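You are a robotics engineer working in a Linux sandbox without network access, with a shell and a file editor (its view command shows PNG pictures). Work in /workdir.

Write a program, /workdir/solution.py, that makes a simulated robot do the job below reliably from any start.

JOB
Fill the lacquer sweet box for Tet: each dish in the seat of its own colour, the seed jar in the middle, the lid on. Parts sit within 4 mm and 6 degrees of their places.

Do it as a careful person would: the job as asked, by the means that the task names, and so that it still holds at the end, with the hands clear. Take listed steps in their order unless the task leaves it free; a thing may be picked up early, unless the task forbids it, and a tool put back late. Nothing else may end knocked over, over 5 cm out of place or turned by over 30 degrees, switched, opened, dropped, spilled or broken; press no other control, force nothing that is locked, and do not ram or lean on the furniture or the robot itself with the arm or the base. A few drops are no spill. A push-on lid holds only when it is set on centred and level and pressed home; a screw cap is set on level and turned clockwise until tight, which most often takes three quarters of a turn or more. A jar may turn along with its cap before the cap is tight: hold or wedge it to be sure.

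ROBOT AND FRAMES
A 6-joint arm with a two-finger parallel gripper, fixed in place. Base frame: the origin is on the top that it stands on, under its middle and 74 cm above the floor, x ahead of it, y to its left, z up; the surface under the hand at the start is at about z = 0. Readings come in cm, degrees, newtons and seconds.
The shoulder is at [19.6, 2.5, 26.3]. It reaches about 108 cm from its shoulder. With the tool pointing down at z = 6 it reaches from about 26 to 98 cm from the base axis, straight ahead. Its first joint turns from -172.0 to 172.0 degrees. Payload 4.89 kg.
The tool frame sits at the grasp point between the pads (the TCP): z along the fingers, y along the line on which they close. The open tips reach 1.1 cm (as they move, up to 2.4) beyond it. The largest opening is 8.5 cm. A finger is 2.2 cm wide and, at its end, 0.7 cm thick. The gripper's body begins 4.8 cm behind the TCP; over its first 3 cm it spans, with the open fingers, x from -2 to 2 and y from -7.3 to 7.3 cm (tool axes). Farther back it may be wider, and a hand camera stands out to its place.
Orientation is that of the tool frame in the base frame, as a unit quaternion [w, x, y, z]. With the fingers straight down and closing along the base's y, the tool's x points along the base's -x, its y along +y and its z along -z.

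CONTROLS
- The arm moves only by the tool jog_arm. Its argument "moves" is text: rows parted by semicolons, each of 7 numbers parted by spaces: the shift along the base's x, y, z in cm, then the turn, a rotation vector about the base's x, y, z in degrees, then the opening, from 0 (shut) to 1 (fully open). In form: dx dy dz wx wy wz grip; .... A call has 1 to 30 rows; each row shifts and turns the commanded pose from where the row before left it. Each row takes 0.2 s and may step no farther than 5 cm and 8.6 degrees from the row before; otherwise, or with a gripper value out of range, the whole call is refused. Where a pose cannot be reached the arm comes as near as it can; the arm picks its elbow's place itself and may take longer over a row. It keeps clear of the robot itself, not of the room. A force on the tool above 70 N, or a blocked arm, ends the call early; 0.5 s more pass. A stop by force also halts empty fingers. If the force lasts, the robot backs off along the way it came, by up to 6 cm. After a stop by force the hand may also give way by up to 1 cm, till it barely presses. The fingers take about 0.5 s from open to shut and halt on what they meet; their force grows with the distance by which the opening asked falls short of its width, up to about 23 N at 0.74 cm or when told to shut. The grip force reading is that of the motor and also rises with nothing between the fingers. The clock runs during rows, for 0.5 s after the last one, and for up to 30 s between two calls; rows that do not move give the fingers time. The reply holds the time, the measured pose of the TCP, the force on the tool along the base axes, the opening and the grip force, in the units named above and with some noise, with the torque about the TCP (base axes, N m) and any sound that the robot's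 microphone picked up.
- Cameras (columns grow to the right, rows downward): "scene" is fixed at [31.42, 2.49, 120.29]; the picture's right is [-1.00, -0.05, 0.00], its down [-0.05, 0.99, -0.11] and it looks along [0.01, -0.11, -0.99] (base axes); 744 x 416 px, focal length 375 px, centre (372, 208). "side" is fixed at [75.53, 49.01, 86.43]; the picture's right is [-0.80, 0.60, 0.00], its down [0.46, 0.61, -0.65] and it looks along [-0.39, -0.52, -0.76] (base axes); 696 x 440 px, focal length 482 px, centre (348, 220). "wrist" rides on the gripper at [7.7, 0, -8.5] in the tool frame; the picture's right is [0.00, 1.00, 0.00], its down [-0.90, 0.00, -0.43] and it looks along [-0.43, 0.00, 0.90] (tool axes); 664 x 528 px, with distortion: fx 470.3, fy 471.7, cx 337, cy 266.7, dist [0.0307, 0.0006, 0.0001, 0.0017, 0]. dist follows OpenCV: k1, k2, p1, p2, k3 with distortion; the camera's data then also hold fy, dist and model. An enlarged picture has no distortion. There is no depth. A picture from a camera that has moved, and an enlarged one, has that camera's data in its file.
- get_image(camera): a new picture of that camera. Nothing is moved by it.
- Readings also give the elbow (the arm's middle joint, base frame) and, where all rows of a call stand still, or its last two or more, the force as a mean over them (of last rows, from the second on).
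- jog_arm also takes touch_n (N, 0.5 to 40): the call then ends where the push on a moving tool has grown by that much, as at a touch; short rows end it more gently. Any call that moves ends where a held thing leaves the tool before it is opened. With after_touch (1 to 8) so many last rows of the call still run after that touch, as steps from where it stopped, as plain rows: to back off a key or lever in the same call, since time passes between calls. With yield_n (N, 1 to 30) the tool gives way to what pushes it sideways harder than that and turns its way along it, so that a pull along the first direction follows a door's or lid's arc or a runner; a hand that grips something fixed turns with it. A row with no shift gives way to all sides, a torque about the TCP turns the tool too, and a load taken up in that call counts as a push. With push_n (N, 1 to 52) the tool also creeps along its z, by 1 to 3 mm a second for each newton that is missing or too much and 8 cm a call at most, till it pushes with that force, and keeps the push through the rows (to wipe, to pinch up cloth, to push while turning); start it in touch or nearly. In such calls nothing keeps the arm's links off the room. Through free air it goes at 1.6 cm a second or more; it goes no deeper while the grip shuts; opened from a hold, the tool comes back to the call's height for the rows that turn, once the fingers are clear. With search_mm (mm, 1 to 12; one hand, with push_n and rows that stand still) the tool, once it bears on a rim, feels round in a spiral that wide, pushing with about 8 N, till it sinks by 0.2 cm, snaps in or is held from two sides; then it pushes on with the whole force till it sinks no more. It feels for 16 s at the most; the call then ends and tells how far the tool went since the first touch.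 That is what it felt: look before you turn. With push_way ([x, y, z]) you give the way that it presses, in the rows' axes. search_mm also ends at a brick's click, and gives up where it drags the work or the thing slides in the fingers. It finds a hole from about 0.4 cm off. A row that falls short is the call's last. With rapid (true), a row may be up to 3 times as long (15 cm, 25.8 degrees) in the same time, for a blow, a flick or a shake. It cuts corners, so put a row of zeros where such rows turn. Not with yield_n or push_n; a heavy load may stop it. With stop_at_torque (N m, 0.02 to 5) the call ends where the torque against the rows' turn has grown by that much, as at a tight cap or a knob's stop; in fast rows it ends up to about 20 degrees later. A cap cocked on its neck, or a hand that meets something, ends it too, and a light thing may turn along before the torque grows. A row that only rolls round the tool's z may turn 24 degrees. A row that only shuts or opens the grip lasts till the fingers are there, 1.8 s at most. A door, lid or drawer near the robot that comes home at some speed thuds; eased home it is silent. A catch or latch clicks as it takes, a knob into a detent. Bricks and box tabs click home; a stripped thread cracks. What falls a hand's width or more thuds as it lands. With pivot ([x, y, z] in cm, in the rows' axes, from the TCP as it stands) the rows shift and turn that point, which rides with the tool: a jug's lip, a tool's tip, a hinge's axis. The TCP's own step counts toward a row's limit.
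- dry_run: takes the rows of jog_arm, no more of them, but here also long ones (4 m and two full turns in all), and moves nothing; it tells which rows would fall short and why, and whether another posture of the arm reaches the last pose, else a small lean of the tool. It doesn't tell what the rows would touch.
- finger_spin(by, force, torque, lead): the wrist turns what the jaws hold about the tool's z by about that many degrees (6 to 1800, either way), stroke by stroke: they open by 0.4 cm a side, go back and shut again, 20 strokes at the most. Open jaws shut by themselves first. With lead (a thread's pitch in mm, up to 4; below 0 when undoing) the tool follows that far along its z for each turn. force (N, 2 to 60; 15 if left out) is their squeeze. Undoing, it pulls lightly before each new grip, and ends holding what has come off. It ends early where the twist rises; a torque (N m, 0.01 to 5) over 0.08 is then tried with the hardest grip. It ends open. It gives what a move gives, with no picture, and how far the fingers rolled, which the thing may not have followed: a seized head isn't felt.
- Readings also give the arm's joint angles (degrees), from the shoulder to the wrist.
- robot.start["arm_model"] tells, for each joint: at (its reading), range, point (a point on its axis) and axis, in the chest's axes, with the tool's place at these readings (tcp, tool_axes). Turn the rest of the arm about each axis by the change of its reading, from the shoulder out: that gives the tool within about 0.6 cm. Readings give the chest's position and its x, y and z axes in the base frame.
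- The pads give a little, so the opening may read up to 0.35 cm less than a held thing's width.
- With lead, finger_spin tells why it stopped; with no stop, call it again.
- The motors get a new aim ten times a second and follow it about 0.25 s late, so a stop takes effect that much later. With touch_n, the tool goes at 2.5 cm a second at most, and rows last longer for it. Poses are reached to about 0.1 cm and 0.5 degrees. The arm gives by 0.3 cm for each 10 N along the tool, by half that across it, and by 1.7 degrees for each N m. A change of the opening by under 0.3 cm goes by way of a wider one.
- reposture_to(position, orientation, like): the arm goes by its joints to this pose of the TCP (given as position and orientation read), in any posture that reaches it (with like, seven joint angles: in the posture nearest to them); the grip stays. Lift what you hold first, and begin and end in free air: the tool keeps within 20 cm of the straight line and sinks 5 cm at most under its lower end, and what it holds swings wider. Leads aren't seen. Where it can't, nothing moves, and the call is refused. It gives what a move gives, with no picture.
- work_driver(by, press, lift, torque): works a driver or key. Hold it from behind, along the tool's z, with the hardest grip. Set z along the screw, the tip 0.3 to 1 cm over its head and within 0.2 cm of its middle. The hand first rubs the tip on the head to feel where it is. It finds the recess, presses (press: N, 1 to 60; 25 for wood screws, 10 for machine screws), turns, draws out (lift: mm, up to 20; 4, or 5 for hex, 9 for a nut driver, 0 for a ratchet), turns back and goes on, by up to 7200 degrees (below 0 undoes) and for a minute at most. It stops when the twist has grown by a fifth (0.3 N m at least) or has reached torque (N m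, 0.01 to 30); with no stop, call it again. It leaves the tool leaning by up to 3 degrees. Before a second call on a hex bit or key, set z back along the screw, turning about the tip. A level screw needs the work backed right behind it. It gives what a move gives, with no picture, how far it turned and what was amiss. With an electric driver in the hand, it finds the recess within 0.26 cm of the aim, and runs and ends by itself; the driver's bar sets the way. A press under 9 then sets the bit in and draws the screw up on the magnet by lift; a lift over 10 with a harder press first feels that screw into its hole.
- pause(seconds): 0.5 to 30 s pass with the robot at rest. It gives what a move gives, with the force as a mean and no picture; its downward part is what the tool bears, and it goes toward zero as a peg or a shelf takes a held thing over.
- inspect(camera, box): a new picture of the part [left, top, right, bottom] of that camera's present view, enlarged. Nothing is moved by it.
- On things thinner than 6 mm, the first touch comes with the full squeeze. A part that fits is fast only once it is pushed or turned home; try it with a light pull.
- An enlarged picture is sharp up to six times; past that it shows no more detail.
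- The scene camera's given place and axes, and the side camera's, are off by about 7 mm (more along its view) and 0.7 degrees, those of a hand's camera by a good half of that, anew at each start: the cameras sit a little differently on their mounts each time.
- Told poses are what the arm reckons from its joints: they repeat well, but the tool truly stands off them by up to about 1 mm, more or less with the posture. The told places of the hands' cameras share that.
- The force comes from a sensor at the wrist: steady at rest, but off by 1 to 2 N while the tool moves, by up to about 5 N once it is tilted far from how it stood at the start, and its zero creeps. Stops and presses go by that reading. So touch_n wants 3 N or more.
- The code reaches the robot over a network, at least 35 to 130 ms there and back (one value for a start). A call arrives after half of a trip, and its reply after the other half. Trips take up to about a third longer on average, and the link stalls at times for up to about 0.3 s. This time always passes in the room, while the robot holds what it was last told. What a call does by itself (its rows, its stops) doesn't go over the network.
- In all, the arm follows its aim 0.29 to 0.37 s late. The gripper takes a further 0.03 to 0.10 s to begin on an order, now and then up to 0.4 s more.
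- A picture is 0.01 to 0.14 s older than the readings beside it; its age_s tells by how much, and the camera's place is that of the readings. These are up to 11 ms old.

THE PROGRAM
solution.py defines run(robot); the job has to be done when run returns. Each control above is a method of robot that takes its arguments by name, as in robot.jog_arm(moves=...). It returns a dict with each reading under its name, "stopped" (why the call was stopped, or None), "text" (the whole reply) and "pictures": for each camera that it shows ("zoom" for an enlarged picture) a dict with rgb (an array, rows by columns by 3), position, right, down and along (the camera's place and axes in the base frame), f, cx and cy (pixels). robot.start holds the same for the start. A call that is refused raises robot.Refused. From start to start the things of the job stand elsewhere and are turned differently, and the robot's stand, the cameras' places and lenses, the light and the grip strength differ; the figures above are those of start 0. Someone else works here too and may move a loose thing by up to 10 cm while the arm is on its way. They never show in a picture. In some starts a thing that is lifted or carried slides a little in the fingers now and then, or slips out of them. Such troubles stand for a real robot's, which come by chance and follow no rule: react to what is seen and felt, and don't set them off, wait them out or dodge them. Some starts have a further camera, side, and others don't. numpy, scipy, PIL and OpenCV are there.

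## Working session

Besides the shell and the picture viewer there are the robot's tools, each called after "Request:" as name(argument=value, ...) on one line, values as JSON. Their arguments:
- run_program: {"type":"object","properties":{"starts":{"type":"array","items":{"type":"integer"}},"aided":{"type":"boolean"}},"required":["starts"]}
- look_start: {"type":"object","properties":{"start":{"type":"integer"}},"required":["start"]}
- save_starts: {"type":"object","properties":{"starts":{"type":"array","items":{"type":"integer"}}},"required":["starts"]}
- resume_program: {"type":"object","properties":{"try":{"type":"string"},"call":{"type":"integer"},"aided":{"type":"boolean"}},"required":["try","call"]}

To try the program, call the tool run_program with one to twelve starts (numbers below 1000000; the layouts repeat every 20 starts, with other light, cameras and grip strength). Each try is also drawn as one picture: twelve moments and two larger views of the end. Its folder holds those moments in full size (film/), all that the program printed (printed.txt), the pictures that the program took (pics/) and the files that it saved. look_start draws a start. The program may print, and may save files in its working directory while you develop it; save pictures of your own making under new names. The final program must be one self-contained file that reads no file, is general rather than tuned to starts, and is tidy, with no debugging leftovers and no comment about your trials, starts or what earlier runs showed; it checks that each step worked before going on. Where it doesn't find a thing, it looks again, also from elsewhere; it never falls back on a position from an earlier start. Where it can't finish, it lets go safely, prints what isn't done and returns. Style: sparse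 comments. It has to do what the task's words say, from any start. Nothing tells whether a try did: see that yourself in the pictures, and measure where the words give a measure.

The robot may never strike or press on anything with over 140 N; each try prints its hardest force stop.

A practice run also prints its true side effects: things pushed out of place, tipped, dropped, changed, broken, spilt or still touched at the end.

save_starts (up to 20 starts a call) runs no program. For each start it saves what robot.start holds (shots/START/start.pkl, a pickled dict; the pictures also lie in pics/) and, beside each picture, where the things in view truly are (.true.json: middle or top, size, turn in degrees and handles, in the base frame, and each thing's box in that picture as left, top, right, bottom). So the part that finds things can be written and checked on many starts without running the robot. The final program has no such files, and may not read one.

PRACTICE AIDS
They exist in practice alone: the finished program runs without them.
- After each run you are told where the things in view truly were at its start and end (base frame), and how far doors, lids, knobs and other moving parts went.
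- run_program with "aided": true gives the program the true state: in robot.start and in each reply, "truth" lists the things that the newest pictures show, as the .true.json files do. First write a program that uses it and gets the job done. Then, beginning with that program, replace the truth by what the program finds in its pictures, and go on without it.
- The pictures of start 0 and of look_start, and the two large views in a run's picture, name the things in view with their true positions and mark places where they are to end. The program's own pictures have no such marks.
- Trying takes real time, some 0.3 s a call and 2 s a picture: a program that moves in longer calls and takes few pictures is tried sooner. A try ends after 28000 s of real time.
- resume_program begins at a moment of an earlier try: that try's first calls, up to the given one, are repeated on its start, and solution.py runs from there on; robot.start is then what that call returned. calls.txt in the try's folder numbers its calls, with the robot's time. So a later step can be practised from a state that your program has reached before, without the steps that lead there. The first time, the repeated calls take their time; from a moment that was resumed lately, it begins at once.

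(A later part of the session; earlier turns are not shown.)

```bash
cd /workdir && cat src/d_table.py
```

```text
# ---------------------------------------------------------------- what stands where

NEEDED = {DISH: len(PAINTS), JAR: 1, LID: 1}


class Setback(Exception):
    """A step did not work; the robot recovers and looks again."""


def require(condition, why):
    if not condition:
        raise Setback(why)


@dataclass(eq=False)
class Thing:
    shape: Shape
    pose: np.ndarray
    home: np.ndarray = None     # where it last stood level on the table
    seat: np.ndarray = None     # its pose in the box, once it sits there
    paint: int = None
    sure: bool = True           # whether its paint is beyond doubt
    pattern: Pattern = None
    fallen: bool = False
    tint: np.ndarray = field(default_factory=lambda: 0.5 * np.eye(len(PAINTS))[WHITE])
    tried: list = field(default_factory=list)
    setbacks: int = 0
    stalls: int = 0
    studies: int = 0

    def __str__(self):
        return self.shape.name if self.paint is None else f"{PAINTS[self.paint]} {self.shape.name}"


def settle(views, shape, guess, bodies=(), tilt=4):
    """Fit a part that rests somewhere; it counts as level unless the pictures show otherwise."""
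    if tipped(guess):
        return fit(views, shape, guess, (0.4, 0.5, 0.6, 8, 0.8, 0), bodies)
    yaw = 3 * bool(shape.period)
    free = fit(views, shape, guess, (0.4, 0.4, 0.4 + tilt / 20, tilt, tilt, yaw), bodies)
    level = max((fit(views, shape, levelled(start), (0.3, 0.3, 0.4, 0, 0, yaw), bodies)
                 for start in (free.pose, guess)), key=lambda found: found.support)
    return free if tilt_of(free.pose) > 2.5 and free.support > level.support + 0.08 else level


class Table:
    """Finds the box and the parts and keeps track of them."""

    def __init__(self, robot, arm):
        self.robot, self.arm = robot, arm
        self.fixed = [name for name in robot.start["pictures"] if name != "wrist"]
        self.mount, self.box, self.box_home, self.seats = np.eye(4), None, None, None
        self.things, self.visited, self.surveys, self.newest = [], [], 0, None
        self.scanned, self.furniture = [], cKDTree(np.zeros((0, 3)))

    def view_of(self, picture, camera):
        if camera != "wrist":
            return View(picture, name=camera)
        return View(picture, self.mount, self.arm.opening)

    def look(self, camera="wrist"):
        view = self.view_of(self.robot.get_image(camera=camera)["pictures"][camera], camera)
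        if camera == "wrist":
            self.arm.register(view.hand)
        return view

    def enlarge(self, view, shape, matrix):
        point = apply(matrix, shape.top / 2 * UP)
        if view.pixel_size(point) < 0.075:
            return view
        middle, half = view.project(point), (shape.radius + 3) / view.pixel_size(point)
        box = np.clip(np.r_[middle - half, middle + half], 0, 2 * view.rgb.shape[1::-1]).round().astype(int)
        try:
            return self.view_of(self.robot.inspect(camera=view.name, box=box.tolist())["pictures"]["zoom"], view.name)
        except self.robot.Refused:
            return view

    def all(self, shape):
        return [thing for thing in self.things if thing.shape is shape]

    def seated(self, shape):
        return [thing for thing in self.all(shape) if thing.seat is not None]

    def empty_seats(self):
        return sorted(set(self.seats) - {self.seats[dish.paint] for dish in self.seated(DISH)})

    def bodies(self, without=None):
        return [placed(planes, thing.pose) for thing in self.things if thing is not without
                for planes in thing.shape.body]

    def covered(self):
        return any(apart(lid.pose, self.box) < 16 for lid in self.all(LID))

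    def astray(self, matrix):
        return apart(matrix, self.box) < 14 or tipped(matrix)

    def outside(self, point):
        """How far a point lies outside the area in which parts have stood, which is free of furniture."""
        corners = np.vstack([self.arm.axis, self.box[:2, 3] + circle(20), *self.visited])
        return -cv2.pointPolygonTest(cv2.convexHull(corners.astype(np.float32)), point[:2].tolist(), True)

    def cruise(self, a, b, load=None):
        """A height that clears what stands near the way from a to b."""
        way = [self.arm.path(a, b)(share) for share in np.linspace(0, 1, 12)]
        gaps = {thing: min(apart(thing.pose, p) for p in way) - (load.shape.radius if load else 5)
                for thing in self.things if thing is not load}
        tops = [thing.pose[2, 3] + (thing.shape.level if load and gap > 10 else thing.shape.top)
                for thing, gap in gaps.items() if gap < 15]
        return max([FLOOR + DISH_HEIGHT, *tops]) + 1.3

    def clearance(self, tool):
        """Distance of the arm's bulky joints from the table and from furniture that was seen or felt."""
        points = self.arm.housings(tool)
        felt = [np.linalg.norm(points - bump, axis=1).min() for bump in self.arm.bumps]
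        return min([points[:, 2].min() - 3, self.furniture.query(points)[0].min(), *felt])

    def headroom(self, a, b):
        """How much higher the way from a to b has to run to keep the arm off the furniture."""
        way = [self.arm.path(a, b)(share) for share in np.linspace(0, 1, 16)]
        return max((0, 3, 6, 9), key=lambda rise: min(8, *(self.clearance(shifted(p, rise * UP)) for p in way)))

    def travel(self, target, opening=FULL_OPENING):
        start = self.arm.aim
        z = max(self.cruise(start, target) + 4, min(start[2, 3], target[2, 3]))
        z += self.headroom(at_height(start, z), at_height(target, z))
        if start[2, 3] < z - 0.5:
            self.arm.go(at_height(start, z))
        self.arm.go(at_height(start, z), at_height(target, z), target, opening=opening)
        require(not self.arm.stopped, "the arm was stopped on its way")

    def scan(self, thing):
        """Find furniture that overhangs the table round a thing far from the box."""
        arm, middle = self.arm, self.box[:3, 3]
        places = arm.housings(tool_pose(thing.pose[:3, 3], 0))
        way = angle_of(places.mean(0) - middle)
        if apart(thing.pose, self.box) < 30 or any(abs(wrap(way - done)) < 20 for done in self.scanned):
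            return
        self.scanned.append(way)
        tool = arm.gaze(lifted(middle[:2] + 45 * heading(way), 24), lifted(middle[:2] + 6 * heading(way), 42), way)
        right, down = (tool @ CAMERA_ON_TOOL)[:3, :2].T
        views = []
        for shift in (0 * right, 5 * right, 5 * down, -5 * right, -5 * down):
            self.travel(shifted(tool, shift))
            views.append(self.look())
        cells, counts = np.unique(surface_points(views).round(), axis=0, return_counts=True)
        beyond_arm = np.linalg.norm(cells[:, :2] - arm.axis, axis=1) > np.maximum(27, 6 + 0.8 * cells[:, 2])
        beyond_box = np.linalg.norm(cells[:, :2] - middle[:2], axis=1) > 25
        cells = cells[(counts > 1) & (cells[:, 2] > 14) & beyond_arm & beyond_box]
        self.furniture = cKDTree(np.vstack([self.furniture.data, cells]))
        print("      scan", way, len(cells))  #dbg

    def look_at(self, point, way, back, z):
        """Look at a point along a heading, from that far back."""
        self.travel(self.arm.gaze(point, lifted(point[:2] - back * heading(way), z), way))
        return self.look()

    # the box

    def spot_box(self, view, centre, half, bodies=()):
        found = [fit([self.enlarge(view, BOX, guess)], BOX, guess, (0.6, 0.6, 1.0, 1, 1, 2), bodies)
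                 for _, guess in search(view, BOX, centre, half, 0, 0.25, 3)]
        return max((f for f in found if f.support > BOX.support and f.seen > 0.2),
                   key=lambda f: f.support * f.seen, default=None)

    def find_box(self):
        arm = self.arm
        bearing, z = arm.bearing(arm.pose[:3, 3]), max(arm.pose[2, 3], 25)
        for swing in (None, -25, 25, -50, 50):
            if swing:
                way = bearing + swing * np.copysign(1, bearing)
                self.travel(tool_pose(lifted(arm.axis + 40 * heading(way + 18), z), way))
            for camera in [*self.fixed, "wrist"]:
                found = self.spot_box(self.look(camera), arm.axis + (30, 0), 75)
                if found and self.measure_box(at_height(levelled(found.pose), 0)):
                    return
        raise Setback("the box was not found")

    def measure_box(self, box):
        """Look at the box from all round, which also shows how the camera sits on the hand."""
        arm = self.arm
        above = lifted(box[:2, 3], max(arm.pose[2, 3], 22))
        self.travel(arm.within(tool_pose(above, arm.bearing(above) + np.clip(arm.roll(arm.pose), -140, 140)), 33))
        for _ in range(3):
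            views, poses = [], []
            for roll, back, z in ((0, 0, 22), (-130, -9, 20), (-90, 7, 15), (90, 7, 15), (130, -9, 20)):
                view = self.look_at(box[:3, 3] + 2 * UP, arm.bearing(box[:3, 3]) + roll, back, z)
                found = self.spot_box(view, box[:2, 3], 13)
                if found:
                    box = turned_like(found.pose, box, BOX.period)
                    views.append(view)
                    poses.append(box)
                elif not views:
                    return False
            box, mount, error = calibrate(views, poses)
            print("calibrated", len(views), pose_step(box), pose_step(mount), round(error, 2))  #dbg
            for view in views:
                view.camera = view.given @ mount
            seats, margin = seat_colours(views, box)
            print("   seats", seats, "%.2f" % margin)  #dbg
            if len(views) > 3 and error < 1.0 and margin > 0.1:
                self.mount, self.box, self.seats = mount, box, seats
                self.box_home = arm.within(box, 27)
                return True
        return False

    def fit_box(self, view, guess, spread):
        bodies = [placed(planes, thing.pose if thing.seat is None else guess @ thing.seat)
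                  for thing in self.things for planes in thing.shape.body]
        return fit([view], BOX, guess, (spread, spread, 0, 0, 0, 2.5 * spread), bodies)

    def set_box(self, box):
        self.box = box
        for thing in self.things:
            if thing.seat is not None:
                thing.pose = box @ thing.seat

    def follow_box(self, view):
        """Measure the box anew, or look for it near by; what sits in it goes with it."""
        found = self.fit_box(view, self.box, 0.25)
        print("      box %.2f %.2f" % (found.support, found.seen), pose_step(inverse(self.box) @ found.pose)[[0, 1, 5]])  #dbg
        filled = []
        if found.seen < 0.09:
            tops = [(dish, apply(dish.pose, DISH_HEIGHT * UP)[None]) for dish in self.seated(DISH)]
            filled = [seat_is_filled(view, dish.pose) for dish, top in tops if view.sees(top, self.bodies(dish))[0]]
            print("      filled", filled)  #dbg
        if len(filled) > 2 and sum(filled) >= max(3, len(filled) - (found.support > 0.2)):
            return True
        if found.support > 0.2 and found.seen > 0.05 and all(filled):
            trust = min(1.0, 16 * found.support * found.seen)
            self.set_box(self.box @ step_pose(trust * pose_step(inverse(self.box) @ found.pose)))
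            return True
        centre = self.box[:2, 3]
        guesses = [guess for _, guess in search(view, BOX, centre, 13, 0, 0.15, 4)]
        if self.seated(DISH):
            guesses += [guess @ inverse(dish_seat(0)) for _, guess in search(view, DISH, centre, 19, FLOOR, 0.5, 4)]
        guesses = [at_height(turned_like(guess, self.box, BOX.period), self.box[2, 3]) for guess in guesses]
        found = max((self.fit_box(view, guess, 0.5) for guess in guesses), default=found,
                    key=lambda other: other.support * (other.seen > 0.06))
        print("      box elsewhere %.2f %.2f" % (found.support, found.seen), pose_step(inverse(self.box) @ found.pose)[[0, 1, 5]])  #dbg
        if found.support < BOX.support or found.seen < 0.06:
            return False
        self.set_box(found.pose)
        return True

    def sits(self, view, thing):
        """Whether a thing that was set into the box shows in its seat."""
        if thing.shape is DISH:
            return seat_is_filled(view, thing.pose)
        spread = (0.1, 0.1, 0.1, 0, 0, 1 if thing.shape.period else 0)
        found = fit([view], thing.shape, thing.pose, spread, self.bodies(thing))
        print("      sits", thing, "%.2f %.2f" % (found.support, found.seen), pose_step(inverse(thing.pose) @ found.pose))  #dbg
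        return found.support > 0.7 * thing.shape.support and apart(found.pose, thing.pose) < 0.4

    def review(self, things, view=None):
        """Check the box and these things in it; what seems amiss gets another look."""
        covered = self.covered()
        for roll, z in ((0, 19), (90, 21), (-90, 27), (0, 33)):
            view = view or self.look_at(self.box[:3, 3] + 3 * UP, self.arm.bearing(self.box[:3, 3]) + roll, 2, z)
            found = covered or self.follow_box(view)
            if found:
                things = [thing for thing in things if not self.sits(view, thing)]
                if not things:
                    return
            view = None
        require(found, "the box is not where it was")
        for thing in things:
            thing.seat, thing.fallen = None, True
        raise Setback("not in its seat: " + ", ".join(map(str, things)))

    def review_all(self, view=None):
        self.review([thing for thing in self.things if thing.seat is not None], view)

    # the parts

    def detect(self, view, shape, centre, half):
        """Parts of this shape that stand on the table near a place, each with the view that shows it best."""
        results = []
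        lids = [lid.pose for lid in self.all(LID) if shape is not LID]
        for score, guess in search(view, shape, centre, half, BOARD / 2, 0.5, 9):
            if (any(apart(guess, other) < 12 for other in [self.box, *lids])
                    or any(apart(guess, found.pose) < 6.2 and score < best - 0.12 for best, found, _ in results)
                    or not resembles(view, shape, guess)):
                continue
            close = self.enlarge(view, shape, guess)
            found = settle([close], shape, guess)
            if found.support > max(shape.support, (1.3 - score) * (shape is DISH)) and found.seen > 0.55:
                results.append((score, found, close))
        kept = []
        for _, found, close in sorted(results, key=lambda r: -r[0] - r[1].support):
            if all(apart(found.pose, other) > 6.2 for other, _ in kept):
                kept.append((found.pose, close))
        return kept

    def observe(self, view, shape, centre, half):
        """Bring the things near a place up to date, and return those that were seen."""
        seen = []
        for matrix, close in self.detect(view, shape, centre, half):
            near = [thing for thing in self.all(shape)
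                    if thing.seat is None and thing not in seen and apart(matrix, thing.pose) < 4.5]
            thing = min(near, key=lambda other: apart(matrix, other.pose), default=Thing(shape, matrix))
            seen.append(thing)
            if not near:
                self.things.append(thing)
            if view.name == "wrist":
                self.note(thing, matrix)
                self.note_paint(thing, close)
        return seen

    def has_room(self, thing, matrix):
        """Whether the thing could lie there without being inside the table, the box or another thing."""
        core = apply(matrix, lifted(circle(1.5, 6), thing.shape.top - DISH_HEIGHT / 2))
        inside = any(within(planes, core).any() for planes in self.bodies(thing))
        return matrix[2, 3] > FLOOR * (apart(matrix, self.box) < 10) - 0.6 and not inside

    def hunt(self, thing):
        """Look from three sides for a thing that fell and may lie tilted, or on top of others."""
        shape, point = thing.shape, lifted(thing.pose[:2, 3], 5)
        views = [self.look_at(point, self.arm.bearing(point) + roll, 3, 16 + shape.top) for roll in (-110, 0, 110)]
        seats = map(dish_seat, self.empty_seats()) if shape is DISH else [MIDDLE_SEAT]
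        guesses = [thing.pose, *(self.box @ seat for seat in seats)]
        guesses += [guess for view in views for base in (BOARD / 2, 2.4, 4.4)
                    for _, guess in search(view, shape, point[:2], 9, base, 0.36, 4) if resembles(view, shape, guess)]
        if shape is JAR:
            guesses += [guess @ upright(0, 0, 0, yaw) @ ON_SIDE for view in views
                        for _, guess in search(view, TIPPED_JAR, point[:2], 18, BOARD / 2, 0.33, 6)
                        for yaw in range(0, 360, 90) if apart(guess, self.box) > 11]
        fits = [settle(views, shape, guess, self.bodies(thing), 12) for guess in guesses]
        fits = [found for found in fits if self.has_room(thing, found.pose)
                and sum(resembles(view, shape, found.pose) for view in views) > 1]
        best = max(fits, key=lambda found: found.support, default=None)
        print("      hunt", len(guesses), best and ("%.2f" % best.support, pose_step(best.pose)))  #dbg
        if best and best.support > as_seen(shape, best.pose).support:
            self.note(thing, best.pose)
            return views
        return None

    def trace_fall(self, dish):
        """Find a dish that fell, whichever way up it lies. Returns close views of it if it has tumbled."""
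        point = lifted(dish.pose[:2, 3], 3)
        bodies = self.bodies(dish) + [placed(planes, self.box) for planes in BOX.hollows]
        views = [self.look_at(point, self.arm.bearing(point) + roll, 5, 28) for roll in (-135, -45, 45, 135)]
        found = fit_contour(views, search_contour(views, point, 20, dish.paint, bodies, 30), dish.paint, bodies)
        if found is not None and tumbled(found):
            point, ways = apply(found, DISH_MIDDLE), angle_of(found[:3, 2]) + np.array([0, 90, 180])
            ways = sorted(ways, key=lambda way: wrap(way - self.arm.bearing(point)), reverse=True)
            views = [self.look_at(point, way, 6, point[2] + 17) for way in ways]
            found = fit_contour(views, [found], dish.paint, bodies)
        self.note(dish, at_height(levelled(dish.pose), BOARD / 2) if found is None else found)
        return views if tumbled(dish.pose) else None

    def pin_down(self, views, thing, guess):
        """The thing's exact pose from the last, closest view; the others help to tell its height."""
        shape, view, bodies = thing.shape, views[-1], self.bodies(thing)
        if self.astray(guess):
            found = settle(views, shape, guess, bodies)
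            return found if found.support > 0.8 * as_seen(shape, guess).support else None
        found = settle([view], shape, guess, bodies)
        print("      measure", thing, "%.2f %.2f" % (found.support, found.seen), pose_step(inverse(guess) @ found.pose))  #dbg
        if found.support < shape.support or apart(found.pose, guess) > 1.5:
            return None
        if tilt_of(found.pose) > 0.1:
            return settle(views, shape, found.pose, bodies)
        ray, spread = apply(found.pose, shape.level * UP) - view.eye, (0.15, 0.15, 0, 0, 0, bool(shape.period))
        drops = [self.box[2, 3] + level - found.pose[2, 3] for level in (0, BOARD)]
        fits = [fit(views, shape, shifted(found.pose, ray * drop / ray[2]), spread, bodies)
                for drop in drops if abs(drop) < 0.6]
        print("      levels", np.array(drops), ["%.2f" % f.support for f in fits])  #dbg
        if not fits:
            return found
        return fit([view], shape, max(fits, key=lambda other: other.support).pose, spread, bodies)

    def note(self, thing, matrix):
        thing.pose = matrix
        if apart(matrix, self.box) > BOX.radius + thing.shape.radius / 2 and tilt_of(matrix) < 2:
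            thing.home = matrix
        self.visited.append(matrix[:2, 3])

    def note_paint(self, thing, view):
        if thing.shape is DISH and not self.astray(thing.pose):
            thing.tint = thing.tint + likeness(dish_colours(view, thing.pose, self.bodies(thing)))

    def survey(self):
        """Look all round the box, each time from other places."""
        out, z, offset = ((5, 34, 0), (15, 27, 30), (10, 38, 15))[self.surveys % 3]
        centre, front = self.box[:2, 3], self.arm.bearing(self.box[:3, 3])
        self.surveys += 1
        for index, roll in enumerate(np.arange(150, -180, -60) - offset):
            way = heading(front + roll)
            view = self.look_at(lifted(centre + (out + 24) * way, 3), front + roll, 24, z)
            for shape in (LID, JAR, DISH):
                if shape is DISH or not self.all(shape):
                    self.observe(view, shape, centre + (out + 32) * way, 30)
            for camera in self.fixed if self.surveys > 1 and index in (1, 4) else ():
                view = self.look(camera)
                for shape in (LID, JAR, DISH):
                    if len(self.all(shape)) < NEEDED[shape]:
                        self.observe(view, shape, centre, 65)

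    def revisit(self, thing):
        """Look closely at a thing, which may have been moved. Returns the views of it; none if it is gone."""
        if thing.paint is not None and (thing.fallen or tumbled(thing.pose)) and (views := self.trace_fall(thing)):
            return views
        point = thing.pose[:3, 3] + 3 * UP
        astray = self.astray(thing.pose)
        for swing, back, z in () if astray else ((0, 9, 15.5), (30, 12, 19), (-30, 14, 22)):
            known = list(self.things)
            view = self.look_at(point, angle_of(point - self.box[:3, 3]) + swing, back, z + thing.shape.top)
            seen = self.observe(view, thing.shape, point[:2], 16)
            fresh = [other for other in seen if other not in known]
            if fresh and thing not in seen:
                heir = min(fresh, key=lambda other: apart(other.pose, thing.pose))
                self.things.remove(heir)
                self.note(thing, heir.pose)
                thing.tint = thing.tint / 2 + heir.tint
            if fresh or thing in seen:
                return [view]
        views = self.hunt(thing) if astray or thing.fallen else None
        if not views:
            self.things.remove(thing)
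        return views

    def take_stock(self, shape):
        """Look round again if parts are missing, or for the stale one if there are too many."""
        while len(self.all(shape)) < NEEDED[shape] and self.surveys < 4:
            self.survey()
            print("survey", [(t.shape.name, t.pose[:3, 3].round(1).tolist()) for t in self.things])  #dbg
        loose = [thing for thing in self.all(shape) if thing.seat is None]
        if loose and loose[-1] is not self.newest:
            self.newest = loose[-1]
            for thing in sorted(loose[:-1], key=lambda other: apart(other.pose, loose[-1].pose))[:3] + loose[-1:]:
                if len(self.all(shape)) > NEEDED[shape]:
                    self.revisit(thing)
        self.study_paints()

    def assign_paints(self):
        loose = [dish for dish in self.all(DISH) if dish.seat is None]
        free = sorted(set(range(len(PAINTS))) - {dish.paint for dish in self.seated(DISH)})
        for dish in loose:
            dish.paint = None
        scores = np.array([(dish.tint - dish.tint.max())[free] for dish in loose]).reshape(len(loose), len(free))
        for row, column, margin in pair_up(scores):
            dish = loose[row]
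            dish.paint = free[column]
            dish.sure = margin > 0.4 and dish.tint[dish.paint] > 0.2 * (dish.tint.max() - 0.5)
        return [dish for dish in loose if dish.paint is not None]

    def study_paints(self):
        """Look from other sides at the dishes whose paint is in doubt."""
        while doubtful := [dish for dish in self.assign_paints() if not dish.sure and dish.studies < 4]:
            dish = min(doubtful, key=lambda other: (other.studies, other.tint.max(), other.paint))
            swing, back = ((0, 2), (70, 6), (-70, 6), (0, 12))[dish.studies]
            dish.studies += 1
            self.scan(dish)
            point = dish.pose[:3, 3] + 3 * UP
            way = angle_of(point - self.box[:3, 3]) + swing
            tool = self.arm.gaze(point, lifted(point[:2] - back * heading(way), 17), way)
            if self.clearance(tool) > 9:
                self.travel(tool)
                self.observe(self.look(), DISH, point[:2], 4)
            print("STUDY", dish, dish.studies, dish.tint, "clear %.1f" % self.clearance(tool))  #dbg

    def bare_spots(self, thing):
        """Places round the box, the nearest first, where the table shows no edge."""
        radius, views = thing.shape.radius + 0.8, []
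        front = self.arm.polar(self.box[:3, 3])[1]
        ticks = np.arange(-radius, radius + 0.1, 0.4)
        disc = grid(ticks, ticks, 0)
        inside = np.linalg.norm(disc[1:, 1:], axis=-1) < radius
        places = itertools.product((2, 6, 10, 15), range(-120, 121, 8))
        for gap, swing in sorted(places, key=lambda place: 5 * place[0] + abs(place[1])):
            spot = self.box[:2, 3] + (BOX.radius + radius + gap) * heading(front + swing)
            if self.outside(spot) > 6 or self.arm.polar(spot)[0] < 28 or any(
                    np.linalg.norm(other.pose[:2, 3] - spot) < other.shape.radius + radius
                    for other in self.things if other is not thing):
                continue
            points = disc + lifted(spot, 0)
            showing = [view for view in views if view.sees(points[1:, 1:][inside]).all()]
            if not showing and len(views) < 7:
                views.append(self.look_at(lifted(spot, 0), front + swing, 5, 26))
                showing = views[-1:]
            if any(np.percentile(contrast(view, points)[inside], 98.5) < 1.15 for view in showing):
                yield spot
```

```bash
cd /workdir && head -c 29000 src/e_job.py
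```

```text
# ---------------------------------------------------------------- the job

LEANS = (-32, -25, -18, -10, 0, 10, 18, 25, 32, 39, 46)
NUDGES = ((0, 0), (0, 0.16), (0, -0.16), (0.14, 0), (-0.14, 0), (0.03, 0.32), (0.03, -0.32), (0.27, 0), (-0.27, 0))
MOST_SETBACKS, MOST_STEPS, MOST_STALLS = 8, 40, 4
POISE = WALL_TOP + 0.5


@dataclass
class Move:
    cost: float
    start: np.ndarray
    goal: np.ndarray
    grip: np.ndarray    # the tool's pose in the part's frame
    width: float        # of the part between the pads
    opening: float
    key: tuple


def grip_on(shape, side, lean):
    """The pads take the part across its x axis, centred on it, and the tool leans about that axis."""
    if abs(lean) == 90:
        height, beyond = shape.top / 2, 1.2
    else:
        depth = min(shape.depth, shape.depth + 0.2 - 1.1 * np.sin(np.radians(abs(lean))))
        height, beyond = shape.top - depth / 2, depth / 2 / np.cos(np.radians(lean))
    return tool_pose(height * UP, side, (0, lean, 0)) @ pose((beyond - tip_reach(shape.width)) * UP)


def grips_all_round():
    """Grips on a dish, with their widths: across its walls from either face, and across foot and rim."""
    for flip, side, lean in itertools.product((np.eye(4), ON_RIM), (90, -90), LEANS):
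        yield flip @ grip_on(DISH, side, lean), DISH.width
    walls, balance = prism(dish_outline(), 0, DISH_HEIGHT)[:4], DISH_MIDDLE + (0.4, 0, 0)
    for angle, side in itertools.product(range(0, 360, 15), (90, -90)):
        way = lifted(heading(angle), 0)
        edge = 1 / np.max(walls[:, :3] @ way / (walls[:, 3] - walls[:, :3] @ balance))
        place = balance + way * (edge - DISH.depth + tip_reach(DISH_HEIGHT))
        yield pose(place, turn(angle * UP) @ turn((0, 90, 0)) @ turn(side * UP) @ FINGERS_DOWN), DISH_HEIGHT


def dish_rests():
    """Ways to leave a dish: on its foot, on its rim, on a wall, or at a slant from which it falls on its foot."""
    walls = DISH.body[0][:4, :3]
    for tilt, wall in [(0, walls[0]), (180, walls[0]), *itertools.product((39, 90), walls)]:
        axes = turn(tilt * np.cross(UP, wall))
        yield pose(-(dish_corners() @ axes.T)[:, 2].min() * UP, axes)


def hand_points(opening):
    pad, tip = opening / 2, tip_reach(opening)
    finger = [(pad, tip), (pad + 0.75, tip), (pad, tip - 1.5), (pad + 0.9, tip - 1.5), (pad + 2, tip - 3), (7.3, -4.8)]
    points = [(x, side * y, z) for x in (-1.1, 0, 1.1) for side in (1, -1) for y, z in finger]
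    return np.array(points + [(x, y, z) for x in (-5.4, 9.7) for y in (-1.7, 1.7) for z in (-8, -11.8)])


def variants(matrix, shape):
    """The poses in which the part looks the same."""
    return [matrix @ upright(0, 0, 0, yaw) for yaw in range(0, 360, shape.period or 30)]


class Job:
    def __init__(self, robot):
        self.arm = Arm(robot)
        self.table = Table(robot, self.arm)
        self.load = self.held = self.width = None   # the thing in the hand, its pose there, its gripped width
        self.blocked, self.troubles = [], (Setback, robot.Refused, ValueError)

    # planning

    def strain(self, tool, opening, bodies, slope=0.4):
        """How awkward a pose of the hand is; infinite if it is out of the question."""
        wrist = wrist_of(tool)
        radius, span, roll = self.arm.polar(wrist)[0], self.arm.span(tool), abs(self.arm.roll(tool))
        if not 26.5 < radius < 94 or span < 15.5 or roll > ROLL_LIMIT or abs(tool[2, 1]) > slope:
            return np.inf
        points = apply(tool, hand_points(opening))
        room = min(points[:, 2].min() - BOARD,
                   *((points @ planes[:, :3].T - planes[:, 3]).max(1).min() for planes in bodies))
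        outside = self.table.outside(wrist)
        away = apart(pose(wrist), self.table.box) - apart(tool, self.table.box)
        clearance = min(self.table.clearance(shifted(tool, z * UP)) for z in (0, 6))
        if room < 0.05 or min(outside, away) > 2.5 or clearance < 6.8:
            return np.inf
        excess = [17.5 - span, radius - 85, roll - 130, 0.6 - room, 9.5 - clearance, outside + 4,
                  self.table.outside(apply(tool, (9.7, 0, -9.5)))]
        return float(np.maximum(excess, 0) @ (8, 2, 0.2, 30, 5, 4, 0.5) + 0.02 * roll)

    def moves(self, thing, start, goal):
        """Ways to take the thing from start to goal with one grip, the easiest first."""
        shape, moves = thing.shape, []
        bodies = self.table.bodies(thing) + [placed(BOX.body[0], self.table.box)]
        sides, leans = (90, -90) if shape is DISH else (90,), (90, -90) if tipped(goal) else LEANS
        for side, lean, margin in itertools.product(sides, leans, (1.3, 0.7)):
            grip, opening = grip_on(shape, side, lean), shape.width + margin
            (first, a), (second, b) = (
                min(((self.strain(end @ grip, width, bodies), end) for end in variants(place, shape)),
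                    key=lambda pair: pair[0])
                for place, width in ((start, opening), (goal, shape.width + 0.8)))
            cost = first + second + 0.5 * abs(lean) + 4 * max(-18 - lean, 0) + 20 * (1.3 - margin)
            cost += 15 * thing.tried.count((side, lean))
            if cost < np.inf:
                moves.append(Move(cost, a, b, grip, shape.width, opening, (side, lean)))
        return sorted(moves, key=lambda move: move.cost)

    def reachable(self, moves):
        """The first move that the arm can make, with some room for error at its start."""
        checked = set()
        for move in moves:
            if move.key not in checked and len(checked) < 10:
                checked.add(move.key)
                start, goal = (shifted(end, -0.5 * UP) @ move.grip for end in (move.start, move.goal))
                radius, angle = self.arm.polar(wrist_of(start))
                start = shifted(start, lifted(heading(angle), 0) * (1.2 if radius > 60 else -0.4))
                if self.arm.reaches(*(shifted(end, z * UP) for end in (start, goal) for z in (6, 0, 6))):
                    return move
        return None

    def way_home(self, thing):
        table, home = self.table, thing.home
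        if home is None or apart(home, table.box) < 17 or any(
                apart(home, other.pose) < 8 for other in table.things if other is not thing):
            return None
        return self.reachable(self.moves(thing, thing.pose, home))

    def detour(self, thing, goal):
        """A move to a bare spot on the table from which another grip takes the thing to its goal."""
        z = self.table.box[2, 3]
        for spot in itertools.islice(self.table.bare_spots(thing), 8):
            print("      spot", spot)  #dbg
            if tipped(thing.pose):
                stops = [upright(*spot, z, yaw) @ ON_SIDE for yaw in range(0, 360, 30)]
            else:
                stops = [upright(*spot, z, yaw) for yaw in range(0, thing.shape.period or 1, 30)]
            routes = [(self.moves(thing, thing.pose, stop), self.moves(thing, stop, goal)) for stop in stops]
            for first, second in sorted(filter(all, routes), key=lambda r: r[0][0].cost + r[1][0].cost)[:2]:
                move = self.reachable(second) and self.reachable(first)
                if move:
                    return move
        return None

    def righting(self, dish):
        """A move that leaves a tumbled dish on a bare spot, as near to upright as one grip allows."""
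        table, moves = self.table, []
        bodies = table.bodies(dish) + [placed(BOX.body[0], table.box)]
        spots = list(itertools.islice(table.bare_spots(dish), 3))
        stops = [upright(*spot, table.box[2, 3], yaw) @ rest
                 for spot in spots for yaw in range(0, 360, 30) for rest in dish_rests()]
        for index, (grip, width) in enumerate(grips_all_round()):
            tool = dish.pose @ grip
            first, opening = min(
                (max(self.strain(tool @ pose(-back * UP), width + margin, bodies, 0.75) for back in (0, 2, 5))
                 - 20 * margin, width + margin) for margin in (1.5, 0.8))
            first += 0.4 * tilt_of(tool @ ON_RIM) + 30 * abs(tool[2, 1]) + 15 * dish.tried.count(index)
            for stop in stops if first < np.inf and tool[2, 2] < -0.55 else ():
                end = stop @ grip
                if end[2, 2] < -0.55:
                    cost = first + self.strain(end, width + 0.8, bodies, 0.8) + tilt_of(stop) + 0.4 * tilt_of(end @ ON_RIM)
                    moves.append(Move(cost, dish.pose, stop, grip, width, opening, (index, round(tilt_of(stop)))))
        return self.reachable(sorted((move for move in moves if move.cost < np.inf), key=lambda move: move.cost))

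    # handling

    def check_hold(self):
        if abs(self.arm.opening - self.width) > 0.5:
            thing, self.load = self.load, None
            thing.pose, thing.fallen = at_height(levelled(self.arm.pose @ self.held), BOARD / 2), True
            raise Setback(f"the {thing} slipped from the fingers")

    def carry(self, *places, **options):
        """Move the load through these poses of its own; False if the arm was stopped."""
        done = self.arm.go(*(place @ inverse(self.held) for place in places), **options)
        self.check_hold()
        self.load.pose = self.arm.pose @ self.held
        return done

    def carry_over(self, goal, rise=0):
        start = self.arm.pose @ self.held
        z = self.table.cruise(self.arm.pose, goal @ inverse(self.held), self.load)
        z += rise + self.load.shape.radius * np.sin(np.radians(min(tilt_of(start), 90)))
        z = max(z, start[2, 3] + 1.5 * (start[2, 3] < 6))
        z += self.table.headroom(*(at_height(end, z) @ inverse(self.held) for end in (start, goal)))
        require(self.carry(at_height(start, z), speed=0.35) and self.carry(at_height(goal, z), speed=0.7),
                f"the {self.load} could not be carried to its place")

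    def check_load(self):
        """Look at how the load sits in the fingers; it may have slid."""
        view, thing = self.table.look(), self.load
        shape, guess, fixed = thing.shape, view.hand @ self.held, (0.04, 0.04, 0.04, 0, 0, 0)
        least = 0.75 * shape.support
        if shape is LID:
            found = fit([view], shape, guess, (0.15, 0.4, 0.6, 4, 1, 3))
        else:
            found = fit([view], shape, guess, fixed)
            least = max(least, found.support + 0.3 * shape.support)
            if least < 0.8 and shape is DISH:
                found = fit([view], shape, thing.pattern.follow(view, guess), fixed)
            elif least < 0.8:
                found = fit([view], shape, guess, (0.1, 0.1, 0.6, 0, 0, 0))
        print("      held %.2f %.2f" % (found.support, least), pose_step(inverse(guess) @ found.pose), self.arm.opening)  #dbg
        if found.support > least:
            self.held = inverse(view.hand) @ found.pose
        thing.pose = view.hand @ self.held
        return view

    def feel_top(self, thing, grip):
        """Touch the thing from above with the fingertips; how much higher it stands than believed."""
        arm, opening = self.arm, 4.5 if thing.shape is DISH else 3.0
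        top = apply(thing.pose, thing.shape.top * UP)[2]

        def gap(tool):
            return apply(tool, [(x, 0, tip_reach(opening)) for x in (-1.1, 1.1)])[:, 2].min() - top
        touch = shifted(thing.pose @ grip, -gap(thing.pose @ grip) * UP)
        require(arm.go(shifted(touch, 1.6 * UP), touch_n=6, opening=opening), f"the way to the {thing} is blocked")
        arm.go(shifted(touch, -1.3 * UP), touch_n=3.5, speed=0.05)
        met, height = arm.stopped, gap(arm.pose) - arm.offset[2]
        print("      felt", thing, "%.2f" % height, bool(met), "lean %.0f" % tilt_of(arm.pose @ pose(axes=FINGERS_DOWN)), self.versus(thing, thing.pose), arm.force)  #dbg
        arm.go(shifted(touch, 2 * UP), speed=0.3)
        require(met, f"the {thing} is not where it was")
        return height

    def approach(self, thing, move, views):
        """Bring the open hand over the thing and measure it from there."""
        arm, table = self.arm, self.table
        tool = move.start @ move.grip
        hover = at_height(move.start, max(table.cruise(tool, tool, thing), move.start[2, 3] + 4)) @ move.grip
        inward = lifted(unit((table.box - hover)[:2, 3]), 0) * (apart(hover, table.box) > 14)
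        table.travel(arm.within(shifted(hover, 6 * inward), 29), move.opening)
        if not arm.go(hover, touch_n=6):
            thing.tried.append(move.key)
            arm.go(shifted(arm.aim, 4 * inward), speed=0.3)
            raise Setback(f"the way to the {thing} is blocked")
        view = table.look()
        found = table.pin_down([*views, view], thing, move.start)
        require(found, f"the {thing} is not where it was")
        print("      near", self.versus(thing, found.pose))  #dbg
        table.note(thing, found.pose)
        paint = thing.paint
        table.note_paint(thing, view)
        table.assign_paints()
        require(thing.paint == paint, "a dish has another colour than it seemed to have")
        if thing.shape is not LID and tilt_of(thing.pose) < 5:
            height = self.feel_top(thing, move.grip)
            if abs(height) > 0.35:
                ray = apply(thing.pose, thing.shape.top * UP) - view.eye
                table.note(thing, shifted(thing.pose, ray * height / ray[2]))
                print("      corrected", self.versus(thing, thing.pose))  #dbg

    def pick(self, thing, move):
        arm, table, shape = self.arm, self.table, thing.shape
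        tool = thing.pose @ move.grip
        thing.tried.append(move.key)
        above = shifted(tool, (shape.depth + (3.5 if tipped(thing.pose) else 1)) * UP)
        require(arm.go(above, speed=0.3, opening=move.opening), f"the way to the {thing} is blocked")
        still = fit([table.look()], shape, thing.pose, (0.1, 0.1, 0.1, 0, 0, 0), table.bodies(thing))
        print("      still %.2f %.2f" % (still.support, still.seen))  #dbg
        require(still.support > 0.65 * shape.support, f"the {thing} is not where it was")
        require(arm.go(tool, touch_n=5, speed=0.08), f"the fingers did not get down to the {thing}")
        arm.set_opening(0)
        if abs(arm.opening - shape.width) > 0.4:
            arm.set_opening(move.opening)
            raise Setback(f"the fingers did not close on the {thing}")
        view = table.look()
        aside = apply(inverse(view.hand) @ thing.pose, (shape.top - shape.depth / 2) * UP)[1]
        thing.pose = shifted(thing.pose, -aside * view.hand[:3, 1])
        found = fit([view], shape, thing.pose, (0.12, 0.12, 0, 0, 0, 0.5 * bool(shape.period)))
        print("      closed %.2f" % found.support, pose_step(inverse(thing.pose) @ found.pose), aside)  #dbg
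        thing.pose = thing.pose @ step_pose(0.6 * pose_step(inverse(thing.pose) @ found.pose))
        if shape is DISH:
            thing.pattern = Pattern(view, thing.pose)
        thing.fallen = False
        self.load, self.held, self.width = thing, inverse(view.hand) @ thing.pose, move.width

    def lower(self, goal):
        """Let the load down until it bears; True if it does so at the goal's height."""
        self.carry(shifted(goal, -0.7 * UP), touch_n=4, speed=0.04)
        print("      down", pose_step(inverse(goal) @ self.load.pose), self.arm.force)  #dbg
        return bool(self.arm.stopped) and self.load.pose[2, 3] - goal[2, 3] < 0.4

    def release(self):
        thing, self.load = self.load, None
        self.arm.set_opening(self.width + 0.8)
        self.arm.go(shifted(self.arm.aim, 5 * (-self.arm.aim[:3, 2] if thing.fallen else UP)), speed=0.3)

    def set_down(self, goal):
        self.carry_over(goal)
        self.carry(shifted(goal, 1.8 * UP), touch_n=5)
        if not self.arm.stopped:
            self.lower(shifted(goal, -BOARD * UP))
        require(self.arm.stopped and self.load.pose[2, 3] < goal[2, 3] + BOARD + 0.22,
                f"the {self.load} would not stand well there")
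        self.release()

    def sight(self):
        """Look at the load and the box below it, which a lid hides; False if the box is not seen."""
        view = self.check_load()
        return self.load.shape is LID or self.table.follow_box(view)

    def sink(self, spot):
        """Carry the load over its spot in the box and down between its neighbours; False if it snags."""
        table, rise = self.table, 0
        for _ in range(4):
            self.carry_over(table.box @ spot, rise)
            if not self.sight():
                rise = 5
            elif apart(self.load.pose, table.box @ spot) < 1.2:
                break
        else:
            raise Setback("the box is not where it was")
        goal = table.box @ spot
        over = at_height(goal, table.cruise(goal, goal, self.load))
        self.carry(over, speed=0.4)
        if self.carry(at_height(goal, POISE), touch_n=4, speed=0.08):
            return True
        self.carry(at_height(self.load.pose, over[2, 3]), speed=0.3)
        return False

    def insert(self, seat):
        thing, table, poised, snags = self.load, self.table, False, 0
        for nudge in NUDGES:
            spot = seat @ pose((*nudge, 0))
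            if not poised and not self.sink(spot):
                snags += 1
                require(snags < 5, f"something is in the way of the {thing}")
                continue
            self.sight()
            goal = table.box @ spot
            poised = apart(self.load.pose, goal) < 1.2
            if poised:
                self.carry(at_height(goal, POISE), speed=0.3)
                if self.lower(goal):
                    break
                self.carry(at_height(self.load.pose, POISE), speed=0.2)
        else:
            raise Setback(f"the {thing} does not go into its place")
        if thing.shape is LID:
            self.carry(shifted(self.load.pose, -0.5 * UP), touch_n=8, speed=0.02)
            print("      press", pose_step(inverse(goal) @ self.load.pose), self.arm.force)  #dbg
        self.release()
        thing.pose = table.box @ seat
        if thing.shape is not LID:
            require(abs(self.feel_top(thing, inverse(self.held))) < 0.3, f"the {thing} is not down in its seat")
        self.arm.go(shifted(self.arm.aim, (6 if thing.shape is LID else 1.5) * UP))
        thing.seat = seat
        table.review([thing], table.look())

    def draw_box_back(self):
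        """Pull a box that was moved out of reach back to its place, by the wall of an empty seat."""
        arm, table = self.arm, self.table
        way, bodies = lifted((table.box_home - table.box)[:2, 3], 0), table.bodies()
        grips = [upright(0, 0, 0, angle) @ tool_pose((9.35, 0, WALL_TOP - 0.45), side, (0, lean, 0))
                 @ pose((0.45 - tip_reach(0.7)) * UP)
                 for angle in table.empty_seats() for side in (90, -90) for lean in (0, -12, 12, -25, 25)]

        def cost(grip):
            tool = table.box @ grip
            return self.strain(tool, 2.5, bodies) - min(arm.span(tool), 21) - 0.3 * tool[:3, 3] @ unit(way)
        grip, before = min(grips, key=cost), table.box
        require(cost(grip) < np.inf, "the box is out of reach")
        table.travel(shifted(table.box @ grip, 6 * UP), 2.5)
        require(table.follow_box(table.look()) and apart(table.box, before) < 1, "the box is not where it was")
        tool = table.box @ grip
        require(arm.go(tool, touch_n=5, speed=0.1) and arm.pose[2, 3] < tool[2, 3] + 0.3,
                "the fingers did not get down to the box's wall")
        arm.set_opening(0)
        if 0.2 < arm.opening < 1.2:
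            arm.go(shifted(tool, way), touch_n=35, speed=0.1)
            table.set_box(shifted(table.box, lifted((arm.pose - tool)[:2, 3], 0)))
        arm.set_opening(2.5)
        arm.go(shifted(arm.aim, 6 * UP), speed=0.3)
        table.review_all()

    def turn_up(self, dish, move, views):
        """Take a tumbled dish, coming along the fingers, and set it down nearer to upright."""
        arm, table = self.arm, self.table
        print("   TURN", move.key, "cost %.0f" % move.cost, move.width, move.opening, "tilt %.0f" % tilt_of(dish.pose), "tool %.0f -> %.0f" % tuple(tilt_of(p @ move.grip @ ON_RIM) for p in (move.start, move.goal)), move.goal[:3, 3])  #dbg
        dish.tried.append(move.key[0])
        dish.setbacks += 1
        dish.fallen = True
        poise = dish.pose @ move.grip @ pose(-5 * UP)
        table.travel(shifted(poise, 5 * UP), move.opening)
        require(arm.go(poise, touch_n=5), f"the way to the {dish} is blocked")
        view, bodies = table.look(), table.bodies(dish)
        found = fit([*views, view], DISH_CONTOUR, dish.pose, (0.2, 0.2, 0.2, 2, 2, 2), bodies)
        still = fit([view], DISH_CONTOUR, found.pose, (0.1, 0.1, 0.1, 0, 0, 0), bodies)
        print("      poised %.2f %.2f %.2f" % (found.support, still.support, still.seen), pose_step(inverse(dish.pose) @ found.pose))  #dbg
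        require(still.support > 0.65 * DISH_CONTOUR.support, f"the {dish} is not where it was")
        tool = found.pose @ move.grip
        if arm.go(tool @ pose(-4 * UP), speed=0.3) and arm.go(tool, touch_n=5, speed=0.08):
            arm.set_opening(0)
        print("      gripped", arm.opening, arm.force)  #dbg
        self.load, self.held, self.width = dish, inverse(move.grip), move.width
        if abs(arm.opening - move.width) > 0.45:
            self.release()
            raise Setback(f"the fingers did not close on the {dish}")
        self.set_down(move.goal)

    def move_aside(self, thing):
        views = self.table.revisit(thing)
        move = views and self.detour(thing, self.table.box @ MIDDLE_SEAT)
        require(move, f"the {thing} could not be moved aside")
        self.approach(thing, move, views)
        self.pick(thing, move)
        self.set_down(move.goal)

    def make_way(self, dish):
        """Move the jar or lid that crowds a dish, or the box that keeps it from its seat; False if neither does."""
        table = self.table
        crowding = [other for other in table.things
                    if other.shape is not DISH and apart(other.pose, dish.pose) < other.shape.radius + 6]
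        if crowding and not self.moves(dish, dish.pose, dish.pose):
            self.move_aside(crowding[0])
        elif apart(table.box, table.box_home) > 1.5:
            self.draw_box_back()
        else:
            return False
        return True

    # the order of work

    def seat_of(self, thing):
        return dish_seat(self.table.seats[thing.paint]) if thing.shape is DISH else MIDDLE_SEAT

    def stage(self):
        return next((shape for shape, count in NEEDED.items() if len(self.table.seated(shape)) < count), None)

    def choose(self, shape):
        """The next thing to put in: of the dishes of sure paint, the one whose seat is nearest to the robot."""
        table = self.table
        things = table.assign_paints() if shape is DISH else table.all(shape)
        return min((thing for thing in things if thing.setbacks < MOST_SETBACKS and thing not in self.blocked),
                   key=lambda thing: (not thing.sure, self.arm.polar((table.box @ self.seat_of(thing))[:3, 3])[0]),
                   default=None)

    def put_in(self, thing):
        table, shape = self.table, thing.shape
        if shape is JAR:
            table.review_all()
        table.scan(thing)
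        views = table.revisit(thing)
        print("==", thing, thing.tint.round(2), thing.sure, self.versus(thing, thing.pose))  #dbg
        if not views or thing is not self.choose(shape):
            return
        if shape is DISH and tumbled(thing.pose):
            move = self.righting(thing)
            return self.turn_up(thing, move, views) if move else self.blocked.append(thing)
        goal = table.box @ self.seat_of(thing)
        move = direct = self.reachable(self.moves(thing, thing.pose, goal))
        seat_in_reach = direct or self.reachable(self.moves(thing, goal, goal))
        if seat_in_reach and shape is not LID and (table.astray(thing.pose) or tilt_of(thing.pose) >= 5):
            # What lies in the box or aslant cannot be measured well, so it goes back on the table first.
            move = self.way_home(thing) or self.detour(thing, goal) or direct
        elif seat_in_reach:
            move = direct or self.detour(thing, goal)
        if not move:
            thing.stalls += 1
            if shape is not DISH or thing.stalls > MOST_STALLS or not self.make_way(thing):
                self.blocked.append(thing)
            return
        print("   move", move is direct, move.key, "cost %.0f" % move.cost, move.opening, "clear %.1f" % table.clearance(move.start @ move.grip))  #dbg
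        seat = inverse(table.box) @ move.goal
        if shape is LID and not table.covered():
            table.travel(at_height(move.goal, 9) @ move.grip)
            table.review_all(table.look())
        self.approach(thing, move, views)
        self.pick(thing, move)
        if move is direct:
            self.insert(seat)
        else:
            self.set_down(move.goal)
            thing.tried.clear()
        self.blocked.clear()

    def let_go(self):
        """Put the load back where it stood, or else down where it is, and raise the hand."""
        try:
            if self.load and self.load.home is not None and not (self.load.fallen or tipped(self.load.pose)):
                self.set_down(turned_like(self.load.home, self.load.pose, self.load.shape.period))
        except Setback as why:
            print(why)
        if self.load:
            self.arm.go(shifted(self.arm.aim, -(self.arm.pose @ self.held)[2, 3] * UP), touch_n=4, speed=0.06)
            self.release()
        if self.arm.aim[2, 3] < 10.5:
            self.arm.go(at_height(self.arm.aim, 10.5), speed=0.4)

    def work(self):
        table, troubled = self.table, False
        table.find_box()
        for _ in range(MOST_STEPS):
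            shape, thing = self.stage(), None
            if shape is None:
                return
            try:
                if troubled and not table.covered():
                    troubled = False
                    table.review_all()
                table.take_stock(shape)
                thing = self.choose(shape)
                if thing is None:
                    return
                self.put_in(thing)
            except self.troubles as why:
                print(why)
                if thing:
                    thing.setbacks += 1
                troubled = True
                self.let_go()

    def finish(self):
        table = self.table
        self.let_go()
        if table.box is not None:
            above = lifted(table.box[:2, 3], 24)
            table.travel(self.arm.within(tool_pose(above, self.arm.bearing(above)), 33))

    def undone(self):
        seated = {dish.paint for dish in self.table.seated(DISH)}
        return ([f"{name} dish" for paint, name in enumerate(PAINTS) if paint not in seated]
                + [shape.name for shape in (JAR, LID) if not self.table.seated(shape)])

    def versus(self, thing, matrix):  #dbg
        truth = [t for t in getattr(self.arm.robot, "truth", {}).values() if thing.shape.name in t["name"]]  #dbg
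        if not truth: return "", np.zeros(4)  #dbg
        t = min(truth, key=lambda t: np.hypot(*(t["centre"][:2] - matrix[:2, 3])))  #dbg
        return t["name"][:4], np.r_[apply(matrix, thing.shape.top / 2 * UP) - t["centre"], wrap(yaw_of(matrix) + 90 - t["yaw"], thing.shape.period or 1e-9)]  #dbg


def run(robot):
    job = Job(robot)
    for part in (job.work, job.finish):
        try:
            part()
        except job.troubles as why:
            print(why)
    undone = job.undone()
    print("Not in place: " + ", ".join(undone) if undone else "The box is filled and closed.")
```

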